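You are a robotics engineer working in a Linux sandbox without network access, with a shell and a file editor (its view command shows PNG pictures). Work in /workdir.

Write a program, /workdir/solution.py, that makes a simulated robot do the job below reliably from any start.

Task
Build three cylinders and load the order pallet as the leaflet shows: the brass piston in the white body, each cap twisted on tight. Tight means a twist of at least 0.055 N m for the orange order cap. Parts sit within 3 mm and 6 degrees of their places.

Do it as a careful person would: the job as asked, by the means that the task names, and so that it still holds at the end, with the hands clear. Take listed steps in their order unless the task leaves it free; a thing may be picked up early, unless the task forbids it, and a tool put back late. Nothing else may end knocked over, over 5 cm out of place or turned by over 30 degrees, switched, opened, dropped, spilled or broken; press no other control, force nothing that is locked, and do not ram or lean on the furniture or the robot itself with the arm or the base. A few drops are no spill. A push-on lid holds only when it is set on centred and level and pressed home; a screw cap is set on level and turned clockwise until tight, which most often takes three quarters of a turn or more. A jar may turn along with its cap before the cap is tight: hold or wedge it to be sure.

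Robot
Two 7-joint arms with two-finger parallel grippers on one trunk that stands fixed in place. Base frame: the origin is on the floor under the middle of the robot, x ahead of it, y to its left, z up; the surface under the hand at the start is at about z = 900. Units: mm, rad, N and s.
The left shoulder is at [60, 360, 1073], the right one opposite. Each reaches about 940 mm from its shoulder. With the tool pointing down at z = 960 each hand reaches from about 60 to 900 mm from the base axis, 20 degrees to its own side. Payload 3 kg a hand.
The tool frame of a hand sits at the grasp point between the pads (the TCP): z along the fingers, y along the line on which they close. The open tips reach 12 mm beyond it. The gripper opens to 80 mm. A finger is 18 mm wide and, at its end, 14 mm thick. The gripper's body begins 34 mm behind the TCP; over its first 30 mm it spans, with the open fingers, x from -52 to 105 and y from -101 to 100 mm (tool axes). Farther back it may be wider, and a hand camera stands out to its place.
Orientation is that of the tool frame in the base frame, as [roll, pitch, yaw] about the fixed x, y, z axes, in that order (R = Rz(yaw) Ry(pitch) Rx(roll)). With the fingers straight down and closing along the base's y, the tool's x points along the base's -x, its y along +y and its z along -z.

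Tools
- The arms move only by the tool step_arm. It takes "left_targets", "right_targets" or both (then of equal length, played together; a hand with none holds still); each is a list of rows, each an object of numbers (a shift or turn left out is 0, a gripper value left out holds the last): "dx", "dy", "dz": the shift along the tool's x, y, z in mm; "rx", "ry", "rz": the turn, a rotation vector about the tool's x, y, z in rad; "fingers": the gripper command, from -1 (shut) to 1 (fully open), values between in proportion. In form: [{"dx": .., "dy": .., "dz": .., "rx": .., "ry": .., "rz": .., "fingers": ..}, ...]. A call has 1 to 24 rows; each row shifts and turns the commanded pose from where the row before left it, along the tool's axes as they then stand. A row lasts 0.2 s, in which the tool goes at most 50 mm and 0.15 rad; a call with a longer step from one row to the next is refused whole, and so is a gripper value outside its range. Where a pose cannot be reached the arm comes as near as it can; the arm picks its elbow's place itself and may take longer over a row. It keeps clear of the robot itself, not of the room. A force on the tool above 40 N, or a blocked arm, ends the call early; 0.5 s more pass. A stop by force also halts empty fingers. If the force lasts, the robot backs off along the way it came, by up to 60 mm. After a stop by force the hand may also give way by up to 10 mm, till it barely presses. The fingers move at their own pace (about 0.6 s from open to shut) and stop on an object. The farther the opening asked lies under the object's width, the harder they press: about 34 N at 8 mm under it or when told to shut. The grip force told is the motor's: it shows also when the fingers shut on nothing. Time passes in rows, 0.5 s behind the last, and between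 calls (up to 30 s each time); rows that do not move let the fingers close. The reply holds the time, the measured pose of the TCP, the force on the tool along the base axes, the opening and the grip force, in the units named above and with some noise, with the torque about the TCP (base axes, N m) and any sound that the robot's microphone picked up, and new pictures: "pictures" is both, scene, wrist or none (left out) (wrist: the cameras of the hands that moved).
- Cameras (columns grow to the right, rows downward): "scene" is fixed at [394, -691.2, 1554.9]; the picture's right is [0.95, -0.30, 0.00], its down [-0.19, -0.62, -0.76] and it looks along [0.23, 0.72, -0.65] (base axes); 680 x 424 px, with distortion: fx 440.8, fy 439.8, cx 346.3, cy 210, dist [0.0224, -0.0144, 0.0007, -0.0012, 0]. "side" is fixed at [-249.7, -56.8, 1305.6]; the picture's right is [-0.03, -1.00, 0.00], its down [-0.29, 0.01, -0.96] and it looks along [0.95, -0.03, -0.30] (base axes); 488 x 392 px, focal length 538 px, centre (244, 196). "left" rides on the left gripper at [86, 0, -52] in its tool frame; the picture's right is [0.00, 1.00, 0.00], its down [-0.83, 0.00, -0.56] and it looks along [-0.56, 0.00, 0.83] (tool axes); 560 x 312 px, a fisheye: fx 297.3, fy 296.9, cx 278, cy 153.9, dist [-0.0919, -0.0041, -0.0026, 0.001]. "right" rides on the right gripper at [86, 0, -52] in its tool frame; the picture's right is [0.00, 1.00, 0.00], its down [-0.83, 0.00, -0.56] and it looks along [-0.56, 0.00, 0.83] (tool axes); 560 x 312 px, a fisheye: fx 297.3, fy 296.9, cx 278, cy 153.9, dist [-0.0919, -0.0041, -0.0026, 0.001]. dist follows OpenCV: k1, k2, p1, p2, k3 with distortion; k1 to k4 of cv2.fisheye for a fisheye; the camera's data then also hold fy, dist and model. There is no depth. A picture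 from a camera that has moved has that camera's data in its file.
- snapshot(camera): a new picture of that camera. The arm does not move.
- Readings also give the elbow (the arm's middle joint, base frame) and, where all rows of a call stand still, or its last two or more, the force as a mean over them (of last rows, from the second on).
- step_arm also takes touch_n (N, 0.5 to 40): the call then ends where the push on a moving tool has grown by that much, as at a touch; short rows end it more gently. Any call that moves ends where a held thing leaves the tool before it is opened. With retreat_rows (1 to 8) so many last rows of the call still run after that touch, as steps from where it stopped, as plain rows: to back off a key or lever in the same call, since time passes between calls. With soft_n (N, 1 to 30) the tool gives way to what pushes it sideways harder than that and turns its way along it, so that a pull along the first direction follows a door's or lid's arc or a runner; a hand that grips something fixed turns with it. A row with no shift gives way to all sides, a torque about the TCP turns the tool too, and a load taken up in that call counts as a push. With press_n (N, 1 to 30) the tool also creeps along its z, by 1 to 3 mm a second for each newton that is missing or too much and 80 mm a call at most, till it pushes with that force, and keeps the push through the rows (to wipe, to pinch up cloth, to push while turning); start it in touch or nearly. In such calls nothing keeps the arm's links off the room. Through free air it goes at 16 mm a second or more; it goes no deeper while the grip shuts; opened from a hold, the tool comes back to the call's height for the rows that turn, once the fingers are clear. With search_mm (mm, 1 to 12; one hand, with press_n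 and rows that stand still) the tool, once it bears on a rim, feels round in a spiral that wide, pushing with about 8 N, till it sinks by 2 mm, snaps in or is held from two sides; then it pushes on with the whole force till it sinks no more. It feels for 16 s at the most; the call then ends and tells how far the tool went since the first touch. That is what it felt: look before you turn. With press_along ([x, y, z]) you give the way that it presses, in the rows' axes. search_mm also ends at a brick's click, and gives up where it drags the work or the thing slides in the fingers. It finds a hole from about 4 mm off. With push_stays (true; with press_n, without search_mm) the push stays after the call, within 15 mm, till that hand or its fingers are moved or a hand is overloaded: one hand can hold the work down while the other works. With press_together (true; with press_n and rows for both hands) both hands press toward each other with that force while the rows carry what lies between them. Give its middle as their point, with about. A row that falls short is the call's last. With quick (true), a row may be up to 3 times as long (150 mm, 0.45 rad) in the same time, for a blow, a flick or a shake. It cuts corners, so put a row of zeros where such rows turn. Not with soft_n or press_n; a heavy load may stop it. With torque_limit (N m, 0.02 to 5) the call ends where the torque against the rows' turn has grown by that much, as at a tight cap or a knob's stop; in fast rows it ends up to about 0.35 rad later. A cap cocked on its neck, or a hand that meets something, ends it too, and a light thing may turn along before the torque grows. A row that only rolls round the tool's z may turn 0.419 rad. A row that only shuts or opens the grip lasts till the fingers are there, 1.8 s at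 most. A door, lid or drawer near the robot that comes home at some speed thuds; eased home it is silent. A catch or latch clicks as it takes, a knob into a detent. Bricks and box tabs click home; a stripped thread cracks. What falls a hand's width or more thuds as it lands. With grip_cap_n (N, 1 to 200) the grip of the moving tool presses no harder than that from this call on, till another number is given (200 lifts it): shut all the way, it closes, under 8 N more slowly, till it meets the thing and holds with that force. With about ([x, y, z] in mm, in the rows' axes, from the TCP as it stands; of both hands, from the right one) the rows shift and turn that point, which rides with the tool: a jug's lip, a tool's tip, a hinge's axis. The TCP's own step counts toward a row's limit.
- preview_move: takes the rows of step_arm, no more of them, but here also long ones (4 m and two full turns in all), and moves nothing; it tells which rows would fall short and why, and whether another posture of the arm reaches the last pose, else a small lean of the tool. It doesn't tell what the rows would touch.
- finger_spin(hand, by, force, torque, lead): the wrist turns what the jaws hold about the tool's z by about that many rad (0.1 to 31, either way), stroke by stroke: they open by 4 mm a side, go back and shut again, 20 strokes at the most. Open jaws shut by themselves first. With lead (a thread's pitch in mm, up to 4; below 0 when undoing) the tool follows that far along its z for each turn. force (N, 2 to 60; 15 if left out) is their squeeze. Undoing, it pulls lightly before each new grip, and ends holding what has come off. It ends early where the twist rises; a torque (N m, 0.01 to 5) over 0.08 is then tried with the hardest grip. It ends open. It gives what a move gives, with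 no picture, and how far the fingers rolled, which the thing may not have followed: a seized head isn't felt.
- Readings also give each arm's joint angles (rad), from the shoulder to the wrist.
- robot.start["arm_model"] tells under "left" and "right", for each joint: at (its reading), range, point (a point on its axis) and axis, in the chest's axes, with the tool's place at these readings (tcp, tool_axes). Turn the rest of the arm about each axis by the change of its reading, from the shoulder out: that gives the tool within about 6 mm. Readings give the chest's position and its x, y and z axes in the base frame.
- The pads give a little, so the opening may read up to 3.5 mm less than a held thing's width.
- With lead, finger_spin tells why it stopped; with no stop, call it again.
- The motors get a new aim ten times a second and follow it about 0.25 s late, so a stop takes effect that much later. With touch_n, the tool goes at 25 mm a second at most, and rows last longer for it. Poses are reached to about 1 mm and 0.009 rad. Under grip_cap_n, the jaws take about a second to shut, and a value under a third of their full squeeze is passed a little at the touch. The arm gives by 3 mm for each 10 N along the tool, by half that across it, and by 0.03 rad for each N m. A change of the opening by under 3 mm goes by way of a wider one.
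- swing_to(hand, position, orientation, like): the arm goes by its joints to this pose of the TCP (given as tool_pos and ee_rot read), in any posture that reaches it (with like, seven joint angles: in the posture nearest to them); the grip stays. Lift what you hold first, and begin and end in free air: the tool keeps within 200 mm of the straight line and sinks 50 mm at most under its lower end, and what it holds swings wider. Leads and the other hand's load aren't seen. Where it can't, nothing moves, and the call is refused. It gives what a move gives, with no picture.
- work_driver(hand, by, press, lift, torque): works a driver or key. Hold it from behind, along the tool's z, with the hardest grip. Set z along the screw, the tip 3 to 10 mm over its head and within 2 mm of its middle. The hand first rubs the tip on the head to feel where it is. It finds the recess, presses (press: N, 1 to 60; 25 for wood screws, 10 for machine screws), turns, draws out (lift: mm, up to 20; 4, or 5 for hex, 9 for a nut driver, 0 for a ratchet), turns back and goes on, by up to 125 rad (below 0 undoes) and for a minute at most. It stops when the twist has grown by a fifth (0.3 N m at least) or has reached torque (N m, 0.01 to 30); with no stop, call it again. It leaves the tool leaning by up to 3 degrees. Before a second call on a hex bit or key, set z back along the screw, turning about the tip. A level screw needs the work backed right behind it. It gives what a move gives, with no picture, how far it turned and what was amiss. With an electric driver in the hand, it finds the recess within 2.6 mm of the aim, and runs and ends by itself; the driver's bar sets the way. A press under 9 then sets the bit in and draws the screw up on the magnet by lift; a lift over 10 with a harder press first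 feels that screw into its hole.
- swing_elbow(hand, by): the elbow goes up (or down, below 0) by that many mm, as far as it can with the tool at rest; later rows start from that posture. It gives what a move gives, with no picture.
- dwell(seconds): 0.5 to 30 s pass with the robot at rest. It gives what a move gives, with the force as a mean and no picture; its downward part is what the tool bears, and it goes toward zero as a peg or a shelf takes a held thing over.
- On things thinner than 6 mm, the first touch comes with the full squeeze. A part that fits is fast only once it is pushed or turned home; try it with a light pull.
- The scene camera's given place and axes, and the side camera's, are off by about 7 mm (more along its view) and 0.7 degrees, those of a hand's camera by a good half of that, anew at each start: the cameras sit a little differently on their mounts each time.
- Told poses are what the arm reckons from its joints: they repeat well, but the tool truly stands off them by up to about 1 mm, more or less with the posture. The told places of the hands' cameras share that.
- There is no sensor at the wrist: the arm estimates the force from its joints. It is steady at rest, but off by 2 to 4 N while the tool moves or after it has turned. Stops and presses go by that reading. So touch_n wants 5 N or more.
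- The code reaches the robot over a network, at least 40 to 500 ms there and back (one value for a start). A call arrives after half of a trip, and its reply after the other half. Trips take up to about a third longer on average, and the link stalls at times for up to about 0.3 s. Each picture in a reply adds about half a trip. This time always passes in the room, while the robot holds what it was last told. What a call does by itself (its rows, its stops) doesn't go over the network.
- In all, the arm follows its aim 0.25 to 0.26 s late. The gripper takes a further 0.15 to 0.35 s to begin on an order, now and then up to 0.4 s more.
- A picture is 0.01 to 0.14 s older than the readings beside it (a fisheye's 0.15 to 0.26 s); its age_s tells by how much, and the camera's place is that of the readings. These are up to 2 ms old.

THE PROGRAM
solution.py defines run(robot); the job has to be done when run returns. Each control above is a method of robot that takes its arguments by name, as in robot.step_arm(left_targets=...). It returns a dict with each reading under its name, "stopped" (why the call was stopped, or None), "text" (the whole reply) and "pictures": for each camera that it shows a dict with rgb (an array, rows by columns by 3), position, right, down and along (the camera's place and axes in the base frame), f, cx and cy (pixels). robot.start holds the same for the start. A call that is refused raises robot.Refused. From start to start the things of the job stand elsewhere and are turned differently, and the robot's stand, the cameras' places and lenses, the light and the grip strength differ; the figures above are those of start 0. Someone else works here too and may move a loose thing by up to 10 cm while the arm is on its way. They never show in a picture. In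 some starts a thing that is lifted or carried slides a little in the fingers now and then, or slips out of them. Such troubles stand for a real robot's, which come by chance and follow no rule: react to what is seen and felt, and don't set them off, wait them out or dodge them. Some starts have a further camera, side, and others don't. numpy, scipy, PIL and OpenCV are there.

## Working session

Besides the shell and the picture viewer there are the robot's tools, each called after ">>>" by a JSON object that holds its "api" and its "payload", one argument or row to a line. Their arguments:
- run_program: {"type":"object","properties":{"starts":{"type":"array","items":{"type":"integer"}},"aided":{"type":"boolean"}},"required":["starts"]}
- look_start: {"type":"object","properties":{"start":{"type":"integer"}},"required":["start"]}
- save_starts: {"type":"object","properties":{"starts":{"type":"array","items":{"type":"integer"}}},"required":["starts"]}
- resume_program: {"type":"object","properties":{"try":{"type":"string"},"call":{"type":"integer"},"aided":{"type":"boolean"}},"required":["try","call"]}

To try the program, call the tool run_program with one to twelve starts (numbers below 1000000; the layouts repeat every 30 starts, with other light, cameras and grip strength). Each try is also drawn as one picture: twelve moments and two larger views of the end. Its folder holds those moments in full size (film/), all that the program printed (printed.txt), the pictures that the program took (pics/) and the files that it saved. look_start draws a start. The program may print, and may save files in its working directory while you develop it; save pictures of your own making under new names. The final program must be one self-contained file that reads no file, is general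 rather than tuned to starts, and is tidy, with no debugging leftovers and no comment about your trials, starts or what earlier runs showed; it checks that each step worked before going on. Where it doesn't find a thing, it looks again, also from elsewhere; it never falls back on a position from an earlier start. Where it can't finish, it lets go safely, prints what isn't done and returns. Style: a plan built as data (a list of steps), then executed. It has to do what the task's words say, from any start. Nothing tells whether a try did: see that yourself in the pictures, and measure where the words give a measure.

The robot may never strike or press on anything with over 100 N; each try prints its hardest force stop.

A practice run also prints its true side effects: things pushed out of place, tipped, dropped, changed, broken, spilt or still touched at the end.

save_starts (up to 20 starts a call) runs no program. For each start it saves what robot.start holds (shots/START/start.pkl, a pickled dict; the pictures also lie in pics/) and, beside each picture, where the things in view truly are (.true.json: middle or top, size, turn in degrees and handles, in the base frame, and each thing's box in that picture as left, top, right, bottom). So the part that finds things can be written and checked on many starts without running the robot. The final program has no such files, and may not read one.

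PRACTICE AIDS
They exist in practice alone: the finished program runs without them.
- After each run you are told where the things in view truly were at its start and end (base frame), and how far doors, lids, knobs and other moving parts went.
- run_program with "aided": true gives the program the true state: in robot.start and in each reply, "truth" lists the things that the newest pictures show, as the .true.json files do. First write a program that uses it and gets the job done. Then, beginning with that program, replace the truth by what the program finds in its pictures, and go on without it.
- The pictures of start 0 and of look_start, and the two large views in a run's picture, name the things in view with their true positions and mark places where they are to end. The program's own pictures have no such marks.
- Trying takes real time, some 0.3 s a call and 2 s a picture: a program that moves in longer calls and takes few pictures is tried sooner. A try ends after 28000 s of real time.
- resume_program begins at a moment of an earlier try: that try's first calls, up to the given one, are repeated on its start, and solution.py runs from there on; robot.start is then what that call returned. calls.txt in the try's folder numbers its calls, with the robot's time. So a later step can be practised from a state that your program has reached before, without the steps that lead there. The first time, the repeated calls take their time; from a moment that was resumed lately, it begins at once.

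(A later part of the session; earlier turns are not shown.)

```bash
cd /workdir; cat src/e_arm.py src/f1_cell.py
```

```text
# ---------------------------------------------------------------- driving an arm

class Setback(Exception):
    """Something did not go as planned; the step may be tried again."""


class Gone(Setback):
    """A part is not where it was thought to be."""

    def __init__(self, part):
        super().__init__(f'the {part.name} is not where it was seen')
        self.part = part


class Fingers:
    """The fingers as something that blocks the hand camera's sight."""

    def __init__(self, tool, opening):
        self.tool, self.boxes = tool, finger_boxes(opening) + [[-0.7], [0.7]]

    def hides(self, eye, points):
        eye, points = self.tool.local(eye), self.tool.local(points)
        return np.any([box_hides(eye, points, low, high) for low, high in self.boxes], axis=0)


class Arm:
    """One arm.  Its poses are in the common frame, which differs from the told one by a small shift."""

    def __init__(self, robot, name):
        self.robot, self.name, self.reply = robot, name, robot.start
        chest = Pose(np.array(robot.start['chest position'], float), np.array(robot.start['chest axes'], float).T)
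        self.reach = Reach(chest(robot.start['arm_model'][name]['point'][0]))
        self.shift, self.mount = np.zeros(3), np.zeros(6)
        self.balance = white_balance(robot.start['pictures'][name]['rgb'])
        self.aim, self.doubt = self.tool, 1.0
        self.home = Pose(self.reach.shoulder + [340, 40 * self.reach.side, 150], fingers_down(0))
        self.parked_wide = False

    def read(self, key):
        return np.array(self.reply[f'{self.name}_{key}'], float)

    @property
    def tool(self):
        return Pose(self.read('tool_pos') - self.shift, Rotation.from_euler('xyz', self.read('ee_rot')).as_matrix())

    @property
    def opening(self):
        return float(self.read('gripper_width'))

    def shift_frame(self, shift):
        self.shift, self.aim = self.shift + shift, self.aim.moved(-shift)

    def view(self, picture):
        view = View(picture, self.balance)
        view.told = view.told.moved(-self.shift)
        view.camera, view.tool = view.told.nudged(self.mount), self.tool
        view.blockers.append(Fingers(self.tool, self.opening))
        return view

    def rows(self, rows, **options):
        try:
            self.reply = self.robot.step_arm(**{f'{self.name}_targets': rows}, **options)
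        except self.robot.Refused as refusal:
            raise Setback(str(refusal))
        return self.reply['stopped'] or ('out of reach' if 'out of reach' in self.reply['text'] else None)

    def follow(self, poses, opening=None, look=False, **options):
        """Goes through these poses, one a row; tells why it stopped short, if it did."""
        rows, start = [], self.aim
        for before, pose in zip([start, *poses], poses):
            step = before.inverse() @ pose
            rows.append(dict(zip(('dx', 'dy', 'dz', 'rx', 'ry', 'rz'), map(float, (*step.p, *turn_vector(step.R))))))
        rows += [{} for _ in range(1 if look or not rows else 0)]
        if opening is not None:
            rows[0]['fingers'] = float(np.clip(opening / 40 - 1, -1, 1))
        for first in range(0, len(rows), 24):
            pictures = 'wrist' if look and first + 24 >= len(rows) else 'none'
            stopped = self.rows(rows[first:first + 24], pictures=pictures, **options)
            if stopped:
                break
        if stopped or 'press_n' in options:
            self.aim, self.doubt = self.tool, 2.0
        elif poses:
            self.reckon(poses[-1], np.linalg.norm(poses[-1].p - start.p))
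        return stopped

    def reckon(self, aim, way):
        """Keeps track of the commanded pose, which is never told: the readings scatter round it."""
        self.aim = aim
        if way > 3 and np.linalg.norm(self.read('contact_force')) < 7:
            error = aim.inverse() @ self.tool
            self.doubt += (way / 250) ** 2 + (50 if np.linalg.norm(error.p) > 2 else 0)
            gain = self.doubt / (self.doubt + 1)
            self.doubt = self.doubt * (1 - gain) + 0.02
            self.aim = aim.nudged(gain * np.concatenate([error.p, turn_vector(error.R)]))

    def go(self, goal, step=42.0, **options):
        return self.follow(self.reach.between(self.aim, goal, step), **options)

    def move(self, goal, **options):
        stopped = self.go(goal, **options)
        if stopped:
            raise Setback(stopped)

    def feel_down(self, goal, step=4.0, look=False):
        """Lines up over goal and goes down to it unless it meets something; tells how far above goal it ended."""
        tip = [0, 0, 2 * FINGER_TIP]
        self.aim = self.aim.moved(self.tool(tip) - self.aim(tip))
        above = goal.at_height(self.aim.p[2])
        self.follow(self.reach.between(self.aim, above) + self.reach.between(above, goal, step), look=look, touch_n=6)
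        return self.tool.p[2] - goal.p[2]

    def press(self, force, poses=None, **options):
        """Bears down with this force, standing still or going through poses."""
        poses = [self.aim] * 5 if poses is None else poses
        return self.follow(poses, press_n=force, press_along=(-self.aim.R[2]).tolist(), **options)

    def twist(self, angle, force):
        """Bears down and turns clockwise round the finger tips; returns the twist that this took, in N m.

        The torque reading has a large offset, so the twist is told by how far it falls once the hand rests.
        """
        about = self.aim([0, 0, FINGER_TIP])
        stopped = self.press(force, [self.aim.turned(-a, about) for a in span(0, angle, 0.11)[1:]])
        if stopped:
            raise Setback(stopped)
        turning = self.read('ft_torque')[2]
        self.reply = self.robot.dwell(seconds=1.5)
        return turning - self.read('ft_torque')[2]

    def grip(self, opening):
        self.follow([], opening=opening)
        return self.opening

    def look(self):
        """The picture of the last call, or a new one."""
        pictures = self.reply.get('pictures') or {}
        if self.name not in pictures or self.reply.get('looked'):
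            pictures = self.robot.snapshot(camera=self.name)['pictures']
        self.reply = {**self.reply, 'looked': True}
        return self.view(pictures[self.name])

# ---------------------------------------------------------------- the work place

TABLE = 900.0
CARRY_HEIGHT = 105.0
HEADINGS = np.radians(np.arange(0, 360, 15))


class Cell:
    """The two arms and all that is known of the things on the table."""

    def __init__(self, robot):
        self.robot = robot
        self.arms = [Arm(robot, 'left'), Arm(robot, 'right')]
        self.workers, self.active = [], None  # the arms with calibrated cameras, and the one that moved last
        self.held = None  # the part in the active hand, with its pose in the tool frame
        self.pallet = self.easel = self.site = None
        self.trays, self.fixtures, self.loose = [], [], []
        self.doubtful = []  # what may be parts that lie in an odd way
        self.stacks = {pocket: [] for pocket in POCKETS}
        self.twists = {pocket: [] for pocket in POCKETS}  # what each pull on a cap took
        self.table = TABLE

    @property
    def loaded(self):
        return [part for stack in self.stacks.values() for part in stack]

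    def things(self, *without):
        everything = [self.pallet, self.easel, *self.fixtures, *self.loose, *self.loaded]
        return [thing for thing in everything if thing is not None and thing not in without]

    def cloud(self, *without):
        return np.vstack([np.zeros((0, 3))] + [thing.cloud for thing in self.things(*without)])

    # moving about

    def hub(self, arm, pose, height):
        """A place near pose where the hand can turn freely: nearer the shoulder, and in front of the leaflet."""
        out = (pose.p - arm.reach.shoulder) * [1, 1, 0]
        point = arm.reach.shoulder + unit(out) * np.clip(np.linalg.norm(out), 400, 620)
        if self.site is not None:
            point = self.site(np.minimum(self.site.local(point), [10, math.inf, math.inf]))
        return Pose(np.array([*point[:2], height]), pose.R)

    def route(self, arm, goal):
        """Poses that lead to goal: up, across at a safe height, and down."""
        start, cloud, reach, best = arm.aim, self.cloud(), arm.reach, (-math.inf, None)
        if gap(start.p, goal.p) < 5 and np.linalg.norm(turn_vector(start.R.T @ goal.R)) < 0.05:
            return reach.between(start, goal)
        low = self.table + CARRY_HEIGHT
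        a, b = (pose.at_height(max(pose.p[2], low)) for pose in (start, goal))
        ways = [[]]
        for height in (max(a.p[2], b.p[2]), low + 90):
            near, far = self.hub(arm, a, height), self.hub(arm, b, height)
            ways += [[far], [near], [near, far], [near, Pose(near.p, far.R)], [Pose(far.p, near.R), far]]
        for way in ways:
            stations = [a, *way, b]
            across = [pose for p, q in zip(stations, stations[1:]) for pose in reach.between(p, q)]
            rolls = [reach.posture(pose)[4] for pose in (a, *across)]
            room = min([reach.clearance(pose, 60, cloud, self.table) for pose in across[:-1]], default=40)
            merit = min(room, 15) - 20 * sum(reach.strain(pose) == math.inf for pose in across[:-1])
            merit -= 100 * (np.abs(np.diff(rolls)).max(initial=0) > 1)
            if merit > best[0]:
                up = reach.between(start, a) if a.p[2] > start.p[2] + 0.5 else []
                best = merit, up + across + (reach.between(b, goal) if b.p[2] > goal.p[2] + 0.5 else [])
            if merit >= 15:
                break
        return best[1]

    def travel(self, arm, goal, opening=None, look=False):
        for other in self.arms:
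            if other is not arm:
                self.park(other, wide=gap(goal.p, other.home.p) < 350 or other.parked_wide)
        self.active, arm.parked_wide = arm, False
        for _ in range(2):
            stopped = arm.follow(self.route(arm, goal), opening=opening, look=look)
            if not stopped and np.linalg.norm(arm.tool.p - goal.p) < 3:
                return
            if stopped and stopped != 'out of reach':
                raise Setback(stopped)
            if stopped:
                self.swing(arm, self.hub(arm, goal, self.table + CARRY_HEIGHT + 90))
        arm.reach.snags.append(goal)
        raise Setback('the arm did not get there')

    def swing(self, arm, goal):
        """Gets an arm that is stuck at a joint's limit into another posture."""
        arm.go(arm.tool.at_height(max(arm.tool.p[2], goal.p[2])))
        try:
            arm.reply = self.robot.swing_to(hand=arm.name, position=(goal.p + arm.shift).tolist(),
                                            orientation=Rotation.from_matrix(goal.R).as_euler('xyz').tolist())
        except self.robot.Refused as refusal:
            raise Setback(str(refusal))
        arm.aim, arm.doubt = arm.tool, 2.0

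    def park(self, arm, wide=False):
        """Takes an arm out of the way: to its home, or farther out to its side."""
        goal, arm.parked_wide = arm.home.moved(np.array([-90, 240 * arm.reach.side, 0]) * wide), wide
        if np.linalg.norm(arm.aim.p - goal.p) > 20:
            arm.follow(self.route(arm, goal))

    def viewpoints(self, arm, point, distance, headings, pitches):
        """The tool poses, with their strain, from which the camera sees point in its middle."""
        cloud, found = self.cloud(), []
        for heading in headings:
            for pitch in pitches:
                R = fingers_down(heading, pitch)
                tool = Pose(point - R @ (CAMERA_PLACE + distance * CAMERA_AXIS), R)
                strain = max(arm.reach.strain(pose) for pose in (tool, tool.raised(15)))
                if strain < 1 and arm.reach.clearance(tool, 80, cloud, self.table) > 18:
                    found.append((strain, tool))
        return found

    def hidden(self, point, tool, *without):
        """Whether a known thing stands between a point and the camera of this tool pose."""
        return any(thing.hides(tool(CAMERA_PLACE), point[None])[0] for thing in self.things(*without))

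    def look_at(self, point, distance, heading):
        """A view of point from about this heading, by the arm that finds that easiest, or None."""
        options = []
        for arm in [self.active] if self.held else self.workers or self.arms:
            for strain, tool in self.viewpoints(arm, point, distance, heading + HEADINGS[::2], (-0.15, 0, 0.2)):
                cost = strain + abs(wrap(tool.heading - heading)) + abs(tool.R[2, 0] - 0.15)
                cost += 3 * (distance < 250 and self.hidden(point, tool))
                options.append((cost + 0.5 * (arm is not self.active), arm, tool))
        if not options:
            return None
        _, arm, tool = min(options, key=lambda option: option[0])
        self.travel(arm, tool, opening=None if self.held else 80, look=True)
        return arm.look()

    # the pallet and the cameras

    def spot_pallet(self, view, expected, within=140):
        """The pallet's pose as this view shows it: close to the expected one, or else within that distance of it."""
        poses = [expected.turned(angle).raised(height) for angle in (-0.05, 0, 0.05) for height in (-8, -4, 0, 4, 8)]
        guesses = [search(PALLET, poses, 18, 2, [view], self.loaded, 3)]
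        if guesses[0][0] < 0.5:
            guesses += [guess for guess in pallet_guesses([view], expected.p[2]) if gap(guess[1].p, expected.p) < within]
        fits = [refine(PALLET, pose, [5, 5, 5, 0.02, 0.02, 0.05], [view], self.loaded, (5, 3, 2))
                for _, pose in guesses[:3]]
        pose, share = max(fits, key=lambda fit: fit[1])
        return pose if share > 0.6 else None

    def set_pallet(self, pose):
        """Notes where the pallet is now; its load goes along."""
        pose = flat(*pose.p, pose.heading)
        for thing in self.loaded:
            thing.pose = pose @ self.pallet.pose.inverse() @ thing.pose
        self.pallet = Thing(PALLET, pose, 'pallet')

    def recheck_pallet(self):
        """Looks whether the pallet is still where it was, and follows it if it has been moved."""
        known = self.pallet.pose
        for distance, heading in ((290, 0), (400, 0.8), (400, -0.8)):
            view = self.look_at(known.p, distance, known.heading + heading)
            pose = view and self.spot_pallet(view, known)
            if pose:
                return self.set_pallet(view.level(pose, np.zeros(3), known.p[2]))
        raise Setback('the pallet was not found')

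    def find_pallet(self):
        pictures, top = self.robot.start['pictures'], self.table + PALLET_HEIGHT
        hands = [arm.view(pictures[arm.name]) for arm in self.arms if arm.name in pictures]
        fixed = [View(picture) for name, picture in pictures.items() if name in ('scene', 'side')]
        guesses = pallet_guesses(hands, top)[:2] + pallet_guesses(fixed, top)[:2]
        guesses = [pose for score, pose in sorted(guesses, key=lambda guess: -guess[0]) if score > 0.45]
        sweep = [flat(550, y, top) for y in (0, 300, -300)]
        for guess in guesses + sweep:
            view = self.look_at(guess.p, 340 if guess in guesses else 460, guess.heading)
            pose = view and self.spot_pallet(view, guess)
            if pose:
                self.set_pallet(pose.at_height(top))
                self.site = self.pallet.pose.at_height(self.table)
                self.easel = Thing(EASEL, self.site @ flat(130, 35, 0), 'leaflet')
                return
        raise Setback('the pallet was not found')

    def calibration_poses(self, arm):
        """Reachable views of the pallet that differ as much as they can, in the order of their headings."""
        pallet, options = self.pallet.pose, []
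        for distance, pitches in ((175, (0, 0.3)), (185, (-0.3,)), (270, (0,))):
            headings = pallet.heading + np.radians(np.arange(-120, 121, 30))
            options += [(distance, tool) for _, tool in self.viewpoints(arm, pallet.p, distance, headings, pitches)]
        marks = [np.array([*tool.R[:, 1], 2 * tool.R[2, 0], distance / 130]) for distance, tool in options]
        chosen = list(range(min(1, len(options))))
        while chosen and len(chosen) < min(8, len(options)):
            chosen.append(int(np.argmax([min(np.linalg.norm(m - marks[i]) for i in chosen) for m in marks])))
        return sorted((options[i][1] for i in chosen), key=arm.reach.heading)

    def touch_pallet(self, arm):
        """The height of the pallet's plate, felt with the shut fingers."""
        pallet = self.pallet.pose
        poses = [Pose(pallet([8, 0, FINGER_TIP]), fingers_down(pallet.heading + heading)) for heading in HEADINGS]
        tool = min(poses, key=lambda pose: arm.reach.strain(pose.raised(60)) + abs(wrap(pose.heading - pallet.heading)))
        if arm.reach.strain(tool.raised(60)) == math.inf:
            return None
        self.travel(arm, tool.raised(14), opening=0)
        for _ in range(2):
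            short = arm.feel_down(tool.raised(-9), 2)
        height = arm.tool.p[2] - FINGER_TIP
        arm.go(tool.raised(40))
        return height if 1 < short < 17 else None

    def calibrate(self, arm):
        """Finds how this arm's camera sits on its mount; returns the pallet's pose as this arm tells it."""
        seen = []
        for tool in self.calibration_poses(arm):
            self.travel(arm, tool, opening=80, look=True)
            view = arm.look()
            pose = self.spot_pallet(view, self.pallet.pose)
            if pose is None:
                continue
            if gap(pose.p, self.pallet.pose.p) > 18 or abs(wrap(pose.heading - self.pallet.pose.heading)) > 0.1:
                self.set_pallet(pose.at_height(self.pallet.pose.p[2]))
                raise Setback('the pallet has moved')
            seen.append((view, find_edges(PALLET, pose, view, self.loaded, 2)))
        if len(seen) < 4:
            return None
        felt = self.touch_pallet(arm)
        start = self.pallet.pose.at_height(felt or self.pallet.pose.p[2])

        def errors(x):
            return np.concatenate([misses(view, start.nudged(x[:6]), marks, view.told.nudged(x[6:]))
                                   for view, marks in seen])

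        x, spread = np.zeros(12), np.array([5, 5, 0 if felt else 1, 0, 0, 0.03, 3, 3, 3, 0.01, 0.01, 0.01])
        for scale in (20, 3, 0.7):
            x = solve(errors, x, spread, scale)
        if np.median(np.abs(errors(x))) > 0.8:
            raise Setback('the views of the pallet disagree')
        arm.mount = x[6:]
        return start.nudged(x[:6])

    def set_up(self):
        """Calibrates each arm that reaches the pallet, and brings both into one frame."""
        nearest = sorted(self.arms, key=lambda arm: gap(arm.reach.shoulder, self.pallet.pose.p))
        for arm in nearest:
            if arm in self.workers or self.workers and gap(arm.reach.shoulder, self.pallet.pose.p) > 800:
                continue
            pose = self.calibrate(arm)
            if pose is None:
                continue
            if self.workers:
                arm.shift_frame(pose.p - self.pallet.pose.p)
            else:
                self.set_pallet(pose)
                self.table = pose.p[2] - PALLET_HEIGHT
                self.site = self.pallet.pose.at_height(self.table)
            self.workers.append(arm)
        if not self.workers:
            raise Setback('no camera could be calibrated')
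```

```bash
cd /workdir; cat src/f2_scout.py src/g1_plan.py
```

```text
# ---------------------------------------------------------------- looking for the parts

SURE, FAINT = 0.6, 0.3
CAP_LEAN = 0.15  # of a cap that rests on a tray's rim
SIDES = (0.0, 0.9, -0.9)  # headings to look from, in the pallet's frame
# the places to look at from each of these sides
SURVEYS = [
    [(0, 260), (130, 260), (100, 20), (-30, 20), (-10, -210), (160, -230)],
    [(200, -240), (60, -300), (-60, -150), (90, -40), (-60, 120), (60, 200), (100, 350)],
    [(200, 320), (0, 350), (80, 120), (-70, 20), (90, -40), (20, -180), (100, -330)],
]


class Scout(Cell):
    """Finds and measures the things round the pallet."""

    def scan(self, places, side):
        views = [self.look_at(self.site([x, y, 0]), 290, self.site.heading + side) for x, y in places]
        return [view for view in views if view is not None]

    def find_fixtures(self, views):
        """Finds the leaflet, the trays and the key set, which the hand has to keep clear of."""
        def near(shape, x, y):
            return locate(shape, self.site @ flat(x, y, 0), views, [self.pallet])

        self.easel = near(EASEL, 142, 35) or self.easel
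        self.trays = [tray for tray in (near(PARTS_TRAY, 10, -206), near(BODY_TRAY, 10, 168)) if tray]
        self.fixtures = [thing for thing in (*self.trays, near(KEY_SET, 117, 54)) if thing]

    def floor(self, points):
        """The height of what lies under these points: table, tray, pallet or its load."""
        z = np.full(np.shape(points)[:-1], self.table)
        for tray in self.trays:
            z = np.where((np.abs(tray.pose.local(points)[..., :2]) < tray.shape.half).all(-1), z + TRAY_FLOOR, z)
        local = self.pallet.pose.local(points)[..., :2]
        z = np.where((np.abs(local) < [55, 83]).all(-1), self.pallet.pose.p[2], z)
        z = z - POCKET_DEPTH * (np.linalg.norm(np.abs(local) - POCKETS['green'], axis=-1) < POCKET_RADIUS - 6)
        for part in self.loaded:
            over = np.linalg.norm(part.pose.local(points)[..., :2], axis=-1) < part.shape.radius
            z = np.maximum(z, over * (part.pose.p[2] + part.shape.height))
        return z

    def grounded(self, point):
        return np.array([*point[:2], float(self.floor(point))])

    def rests(self, part, point):
        """The poses in which a part may rest at point: as it was seen, and a cap also leaning on a tray's rim."""
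        if part.name != 'cap' or part.fallen:
            return [resting(part.shape, self.grounded(point), part.pose.axis)]
        poses = [resting(part.shape, self.grounded(point), UP)]
        for tray in self.trays:
            local = tray.pose.local(point)
            beyond = np.abs(local[:2]) - tray.shape.half
            k = beyond.argmax()
            if -24 < beyond[k] < 22:
                away = tray.pose.R[:, k] * np.sign(local[k] * beyond[k])
                poses.append(resting(part.shape, self.grounded(point), unit(UP + CAP_LEAN * away)))
        return poses

    def match(self, name, point, views, radius=8):
        """The part of this kind that best explains the views near point: upright if it can be, else fallen."""
        shape, ground = KINDS[name].shape, self.grounded(point)
        blockers, middle = self.things(*self.loose), UP * shape.height / 2
        views = sorted((view for view in views if view.sees(ground[None] + middle, blockers)[0]),
                       key=lambda view: np.linalg.norm(view.camera.p - ground))[:3]
        score, pose = search(shape, [resting(shape, ground, UP)], radius, 1.6, views, blockers)
        if 0.12 < score < 0.8:
            poses = [resting(shape, ground, axis) for axis in fallen_axes(shape)]
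            _, fallen = search(shape, poses, 6, 2, views, blockers)
            poses = [fallen.turned(angle, fallen(middle)) for angle in (-0.17, 0, 0.17)]
            other, fallen = search(shape, poses, 1, 1, views, blockers)
            if other > score + 0.08:
                score, pose = other, fallen
        score, pose = search(shape, [pose], 1, 0.5, views, blockers)
        return Thing(shape, pose, name, score)

    def measure(self, part, views, radius):
        """Corrects a loose part's pose from close views; returns how well it fits them."""
        shape, blockers, middle = part.shape, self.things(part), UP * part.shape.height / 2
        score, pose = search(shape, [part.pose], radius, 1, views, blockers, 2.5)
        fits, spread = [], [3, 3, 1, 0, 0, 0.2 * part.fallen]
        for rest in self.rests(part, pose(middle)):
            pose, share = refine(shape, rest, spread, views, blockers, (5, 3, 2), Pose(rest(middle)))
            fits.append((share, views[-1].level(pose, middle, rest(middle)[2])))
        share, pose = max(fits, key=lambda fit: fit[0])
        if min(score, share) > FAINT:
            part.pose = pose
        return min(score, share)

    def spots(self, names, views):
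        """For each kind of part, the places where the views show something of its tone and size."""
        points = plane(self.site, np.arange(-150, 330, 2), np.arange(-420, 460, 2))
        points[..., 2] = self.floor(points) + 9
        vacant = np.ones(points.shape[:2], bool)
        for part in self.loose:
            vacant &= np.linalg.norm((points - part.middle)[..., :2], axis=2) > part.shape.radius
        spots = {name: [] for name in names}
        for view in views:
            pixels, way = view.project(points), points - view.camera.p
            clear = vacant & view.shows(pixels) & (np.linalg.norm(way, axis=2) < np.minimum(-1.9 * way[..., 2], 430))
            clear[clear] = view.sees(points[clear], self.things(*self.loose))
            for name in names:
                shape = KINDS[name].shape
                image = sample(salience(view, shape.tone), pixels) * clear
                for spot in peaks(image, shape.radius / 3, int(shape.radius) | 1, 0.1, 24):
                    if all(gap(points[spot], other) > 5 for other in spots[name]):
                        spots[name].append(points[spot])
        return spots

    def has_room(self, part):
        """Whether a part can be there at all.  Only a cap is sought on a body: a bore looks like a spring."""
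        if part.name != 'cap' and any(gap(part.middle, other.middle) < other.shape.radius for other in self.loaded):
            return False
        boxes = [box_distance(thing.pose.local(part.middle), *box)
                 for thing in (self.easel, *self.fixtures) for box in thing.shape.boxes]
        radius = part.shape.radius
        apart = [math.dist(part.middle, other.middle) / (radius + other.shape.radius) for other in self.loose]
        return min(boxes) > 3 and min(apart, default=1) > 0.6

    def witnesses(self, part, views):
        """How many of the views show a part clearly."""
        blockers = self.things(part)
        return sum(contrast(part.shape, part.pose, grid([-1, 0, 1], [-1, 0, 1], [0]), [view], blockers).max() > SURE
                   for view in views)

    def verify(self, part):
        """Takes a close look at a supposed part; tells whether it is real."""
        view = self.look_at(part.middle, 190, self.site.heading) or self.look_at(part.middle, 300, self.site.heading)
        if view is None:
            return False
        seen = self.match(part.name, part.middle, [view])
        part.pose, part.score = seen.pose, self.measure(seen, [view], 2)
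        return part.score > SURE

    def missing(self, needed):
        return needed - Counter(part.name for part in (*self.loose, *self.loaded))

    def add_parts(self, views, needed):
        """Notes the missing parts that the views show; what only one view shows is looked at closely first."""
        spots = self.spots(self.missing(needed), views)
        found = [self.match(name, spot, views) for name in spots for spot in spots[name]]
        looks = 0
        for part in sorted(found, key=lambda part: -part.score):
            refuted = any(other.name == part.name and gap(other.middle, part.middle) < 10 for other in self.doubtful)
            if part.score < 0.45 or refuted or not self.missing(needed)[part.name] or not self.has_room(part):
                continue
            if part.score > 0.75 and self.witnesses(part, views) > 1:
                self.loose.append(part)
            elif looks < 4:
                looks += 1
                (self.loose if self.verify(part) else self.doubtful).append(part)

    def survey(self, needed):
        """Finds the loose parts anew, from more and more sides as long as one is missing."""
        self.loose, self.doubtful, views = [], [], []
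        for side, places in zip(SIDES, SURVEYS):
            views += self.scan(places, side)
            if len(self.fixtures) < 3:
                self.find_fixtures(views)
            self.add_parts(views, needed)
            if not self.missing(needed):
                return

    def seek(self, needed, name, near):
        """Looks for a missing part round a point, and then everywhere."""
        self.doubtful, views = [], []
        for side in SIDES:
            views += self.scan([self.site.local(near)[:2]], side)
            self.add_parts(views, Counter({name: needed[name]}))
            if not self.missing(needed)[name]:
                return
        self.survey(needed)

    def trust(self, name):
        """For want of a better one, takes the likeliest of the doubtful parts of this kind for real."""
        parts = [part for part in self.doubtful if part.name == name and part.score > FAINT and self.has_room(part)]
        if parts:
            self.loose.append(max(parts, key=lambda part: part.score))

# ---------------------------------------------------------------- choosing grasps

FINE_HEADINGS = np.radians(np.arange(0, 360, 10))
PITCHES = (0, 0.1, -0.1, 0.2, -0.2, 0.3, -0.3, 0.4, -0.4)
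STEEP_PITCHES = (0.5, -0.5, -0.6, -0.7, -0.85)
RIGHTING_LEAN = 0.62
TWIST_HOLD = 5.3
PULL = 0.3  # a cap is turned in pulls of this angle


@dataclass
class Grasp:
    cost: float
    arm: Arm = None
    part: Thing = None
    grip: Pose = None  # the tool in the part's frame
    opening: float = 0.0


NO_GRASP = Grasp(math.inf)


def cheapest(grasps):
    return min(grasps, key=lambda grasp: grasp.cost)


def finger_drop(R):
    """How far the lowest corner of the finger tips lies under the TCP."""
    return -FINGER_TIP * R[2, 2] + FINGER_HALF * abs(R[2, 0])


def standing_grip(hold, heading, pitch):
    R = fingers_down(heading, pitch)
    return Pose(UP * max(hold, FINGER_HALF * abs(R[2, 0]) + 1) - FINGER_TIP * R[:, 2], R)


def styles(name, pitches):
    """The ways to grip a standing part, as cost, height of the finger tips and pitch, the best first."""
    return sorted((5 * abs(pitch) + 1.2 * rank, hold, pitch)
                  for rank, hold in enumerate(KINDS[name].holds) for pitch in pitches)


def lying_grip(part, way, pitch):
    """The grip across a lying part, with the camera facing along its axis (way 1) or against it (way -1)."""
    axis, floor = way * part.pose.axis, part.cloud[:, 2].min()
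    R = fingers_down(math.atan2(axis[1], axis[0]), pitch)
    point = part.pose(UP * KINDS[part.name].lying_hold)
    beyond = np.clip((point[2] - floor - 0.8 - FINGER_HALF * abs(R[2, 0])) / -R[2, 2], 0, 5)
    return part.pose.inverse() @ Pose(point - (FINGER_TIP - beyond) * R[:, 2], R)


def grip_families(part, hold, pitch):
    """Lists of grips on a part; within each list the part sits in the hand in the same way."""
    if abs(part.pose.axis[2]) < 0.7:
        return [[lying_grip(part, way, pitch)] for way in (1, -1)]
    foot = Pose(np.zeros(3)).nudged([0, 0, part.shape.height, math.pi, 0, 0] if part.fallen else np.zeros(6))
    return [[foot @ standing_grip(hold, heading, pitch) for heading in FINE_HEADINGS]]


class Planner(Scout):
    """Chooses how to take parts and where to turn the hand."""

    def rate(self, arm, tool, name, opening, cloud, limit=math.inf):
        """How awkward a pose for gripping or letting go is: 0 if easy, inf if impossible or worse than limit."""
        cost = arm.reach.strain(tool)
        if cost < limit:
            cost = max(cost, arm.reach.strain(tool.at_height(self.table + CARRY_HEIGHT)))
        if cost >= limit:
            return math.inf
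        room = arm.reach.clearance(tool, opening, cloud, self.table, (opening - KINDS[name].width) / 2)
        return cost + 0.4 * max(0, 8 - room) + 6 * max(0, 1.5 - room) if room > -1 else math.inf

    def turning(self, tool):
        return 0.05 * abs(wrap(tool.heading - self.site.heading))

    def best_grasp(self, arm, part, grips):
        best, cloud, width = NO_GRASP, self.cloud(part), KINDS[part.name].width
        openings = ((width + 14, 0), (width + 6, 0.8)) if arm in self.workers else ((width + 20, 3),)
        for grip in grips:
            tool = part.pose @ grip
            for opening, cost in openings:
                cost += self.turning(tool)
                cost += self.rate(arm, tool, part.name, opening, cloud, best.cost - cost)
                if cost < best.cost:
                    cost += sum(1.5 * self.hidden(part.middle, tool.raised(height), part) for height in (30, 75))
                if cost < best.cost:
                    best = Grasp(cost, arm, part, grip, opening)
        return best

    def best_setting(self, arm, name, tools, cloud, liking=None):
        """The cost of the easiest of these poses for letting a part go, and that pose."""
        best = math.inf, None
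        for tool in tools:
            cost = (liking or self.turning)(tool)
            cost += self.rate(arm, tool, name, KINDS[name].width + 9, cloud, best[0] - cost)
            if cost < best[0]:
                best = cost, tool
        return best

    def mouth(self, pocket):
        """The middle of the opening that the next part goes into."""
        stack = self.stacks[pocket]
        return stack[0].pose(UP * stack[0].shape.height) if stack else self.pallet.pose([*POCKETS[pocket], 0])

    def pocket_setting(self, arm, name, held, pocket):
        goal = self.mouth(pocket) - UP * KINDS[name].entered
        tools = [flat(*goal, heading) @ held.inverse() for heading in HEADINGS]
        return self.best_setting(arm, name, tools, self.cloud(*self.stacks[pocket]))

    def direct_grasp(self, part, pocket):
        """The grasp with which one arm can best take a part straight to its place."""
        best = NO_GRASP
        for cost, hold, pitch in () if part.fallen else styles(part.name, PITCHES):
            for arm in self.workers:
                extra = cost + 0.3 * (arm is not self.active)
                if extra < best.cost:
                    extra += self.pocket_setting(arm, part.name, standing_grip(hold, 0, pitch).inverse(), pocket)[0]
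                if extra < best.cost:
                    grasp = self.best_grasp(arm, part, [standing_grip(hold, h, pitch) for h in FINE_HEADINGS])
                    best = cheapest([best, replace(grasp, cost=grasp.cost + extra)])
        return best

    def free_spots(self, *without):
        """Places on the trays' floors, the roomiest first."""
        cloud = self.cloud(*without)
        cloud = cloud[cloud[:, 2] < self.table + 60]
        spots = [spot for tray in self.trays for spot in
                 tray.pose(grid(*(span(32 - half, half - 32, 22) for half in tray.shape.half), [TRAY_FLOOR]))]
        rooms = [np.linalg.norm(cloud[:, :2] - spot[:2], axis=1).min() for spot in spots]
        return [spots[i] for i in np.argsort(rooms)[::-1] if rooms[i] > 26]

    def resting_tools(self, held, shape, spot, pitch):
        """Tool poses of this pitch at which a held part just touches down at spot."""
        tools = []
        for heading in HEADINGS:
            tool = Pose(np.zeros(3), fingers_down(heading, pitch))
            part = Thing(shape, tool @ held)
            lift = max(-part.cloud[:, 2].min(), finger_drop(tool.R) + 0.8)
            tools.append(tool.moved(spot - part.middle * [1, 1, 0] + UP * lift))
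        return tools

    def tray_setting(self, arm, name, held, spot, cloud):
        """How best to let a held part go at spot.

        That is so nearly upright that it comes to stand; failing that, lying with its top toward the
        shoulder, from where it can be stood up.
        """
        shape, low, high = KINDS[name].shape, min(STEEP_PITCHES), max(STEEP_PITCHES)
        axis = -held.axis if name == 'spring' and held.axis[2] > 0 else held.axis
        upright = math.atan2(-axis[0], -axis[2])
        for pitch in dict.fromkeys(float(np.clip(upright, low + k, high - k)) for k in (0, 0.1, 0.2)):
            if abs(pitch - upright) < RIGHTING_LEAN:
                cost, tool = self.best_setting(arm, name, self.resting_tools(held, shape, spot, pitch), cloud)
                if tool is not None:
                    return cost + 5 * abs(pitch - upright), tool
        lying = upright - math.copysign(math.pi / 2 + droop(shape), upright)
        if not low - 0.3 < lying < high + 0.3:
            return math.inf, None
        inward = unit((arm.reach.shoulder - spot) * [1, 1, 0])
        return self.best_setting(arm, name, self.resting_tools(held, shape, spot, np.clip(lying, low, high)), cloud,
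                                 lambda tool: 14 - 2 * (tool @ held).axis @ inward)

    def relay_grasp(self, part):
        """The grasp with which a part can best be taken to a tray, and stood up there if it has fallen."""
        best, spots, cloud = NO_GRASP, self.free_spots(part)[:8], self.cloud(part)
        for _, hold, pitch in styles(part.name, PITCHES + STEEP_PITCHES):
            for arm, grips in product(self.arms, grip_families(part, hold, pitch)):
                grasp = self.best_grasp(arm, part, grips) if abs(pitch) < best.cost else NO_GRASP
                if grasp.cost + abs(pitch) < best.cost:
                    costs = [self.tray_setting(arm, part.name, grasp.grip.inverse(), spot, cloud)[0] for spot in spots]
                    grasp.cost += abs(pitch) + min(costs, default=math.inf)
                    best = cheapest([best, grasp])
        return best

    def best_stroke(self, pocket):
        """The arm, the first tool pose and the number of pulls for the best clockwise turn of a cap."""
        cloud, seat = self.cloud(*self.stacks[pocket]), Pose(self.stacks[pocket][-1].pose.p)
        best, step = (math.inf,), FINE_HEADINGS[1]
        for pitch in PITCHES[:5]:
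            for arm in self.workers:
                extra = 8 * abs(pitch) + 0.3 * (arm is not self.active)
                if extra >= best[0]:
                    continue
                tools = [seat @ standing_grip(TWIST_HOLD, -heading, pitch) for heading in FINE_HEADINGS]
                costs = 2 * [self.rate(arm, tool, 'cap', 52, cloud) for tool in tools]
                for first, tool in enumerate(tools):
                    for count in (8, 11, 14):
                        cost = extra + max(costs[first:first + count + 1]) + (14 - count) / 6 + self.turning(tool)
                        if cost < best[0]:
                            best = cost, arm, tool, int(count * step / PULL)
        if best[0] == math.inf:
            raise Setback('the cap is out of reach')
        return best[1:]
```

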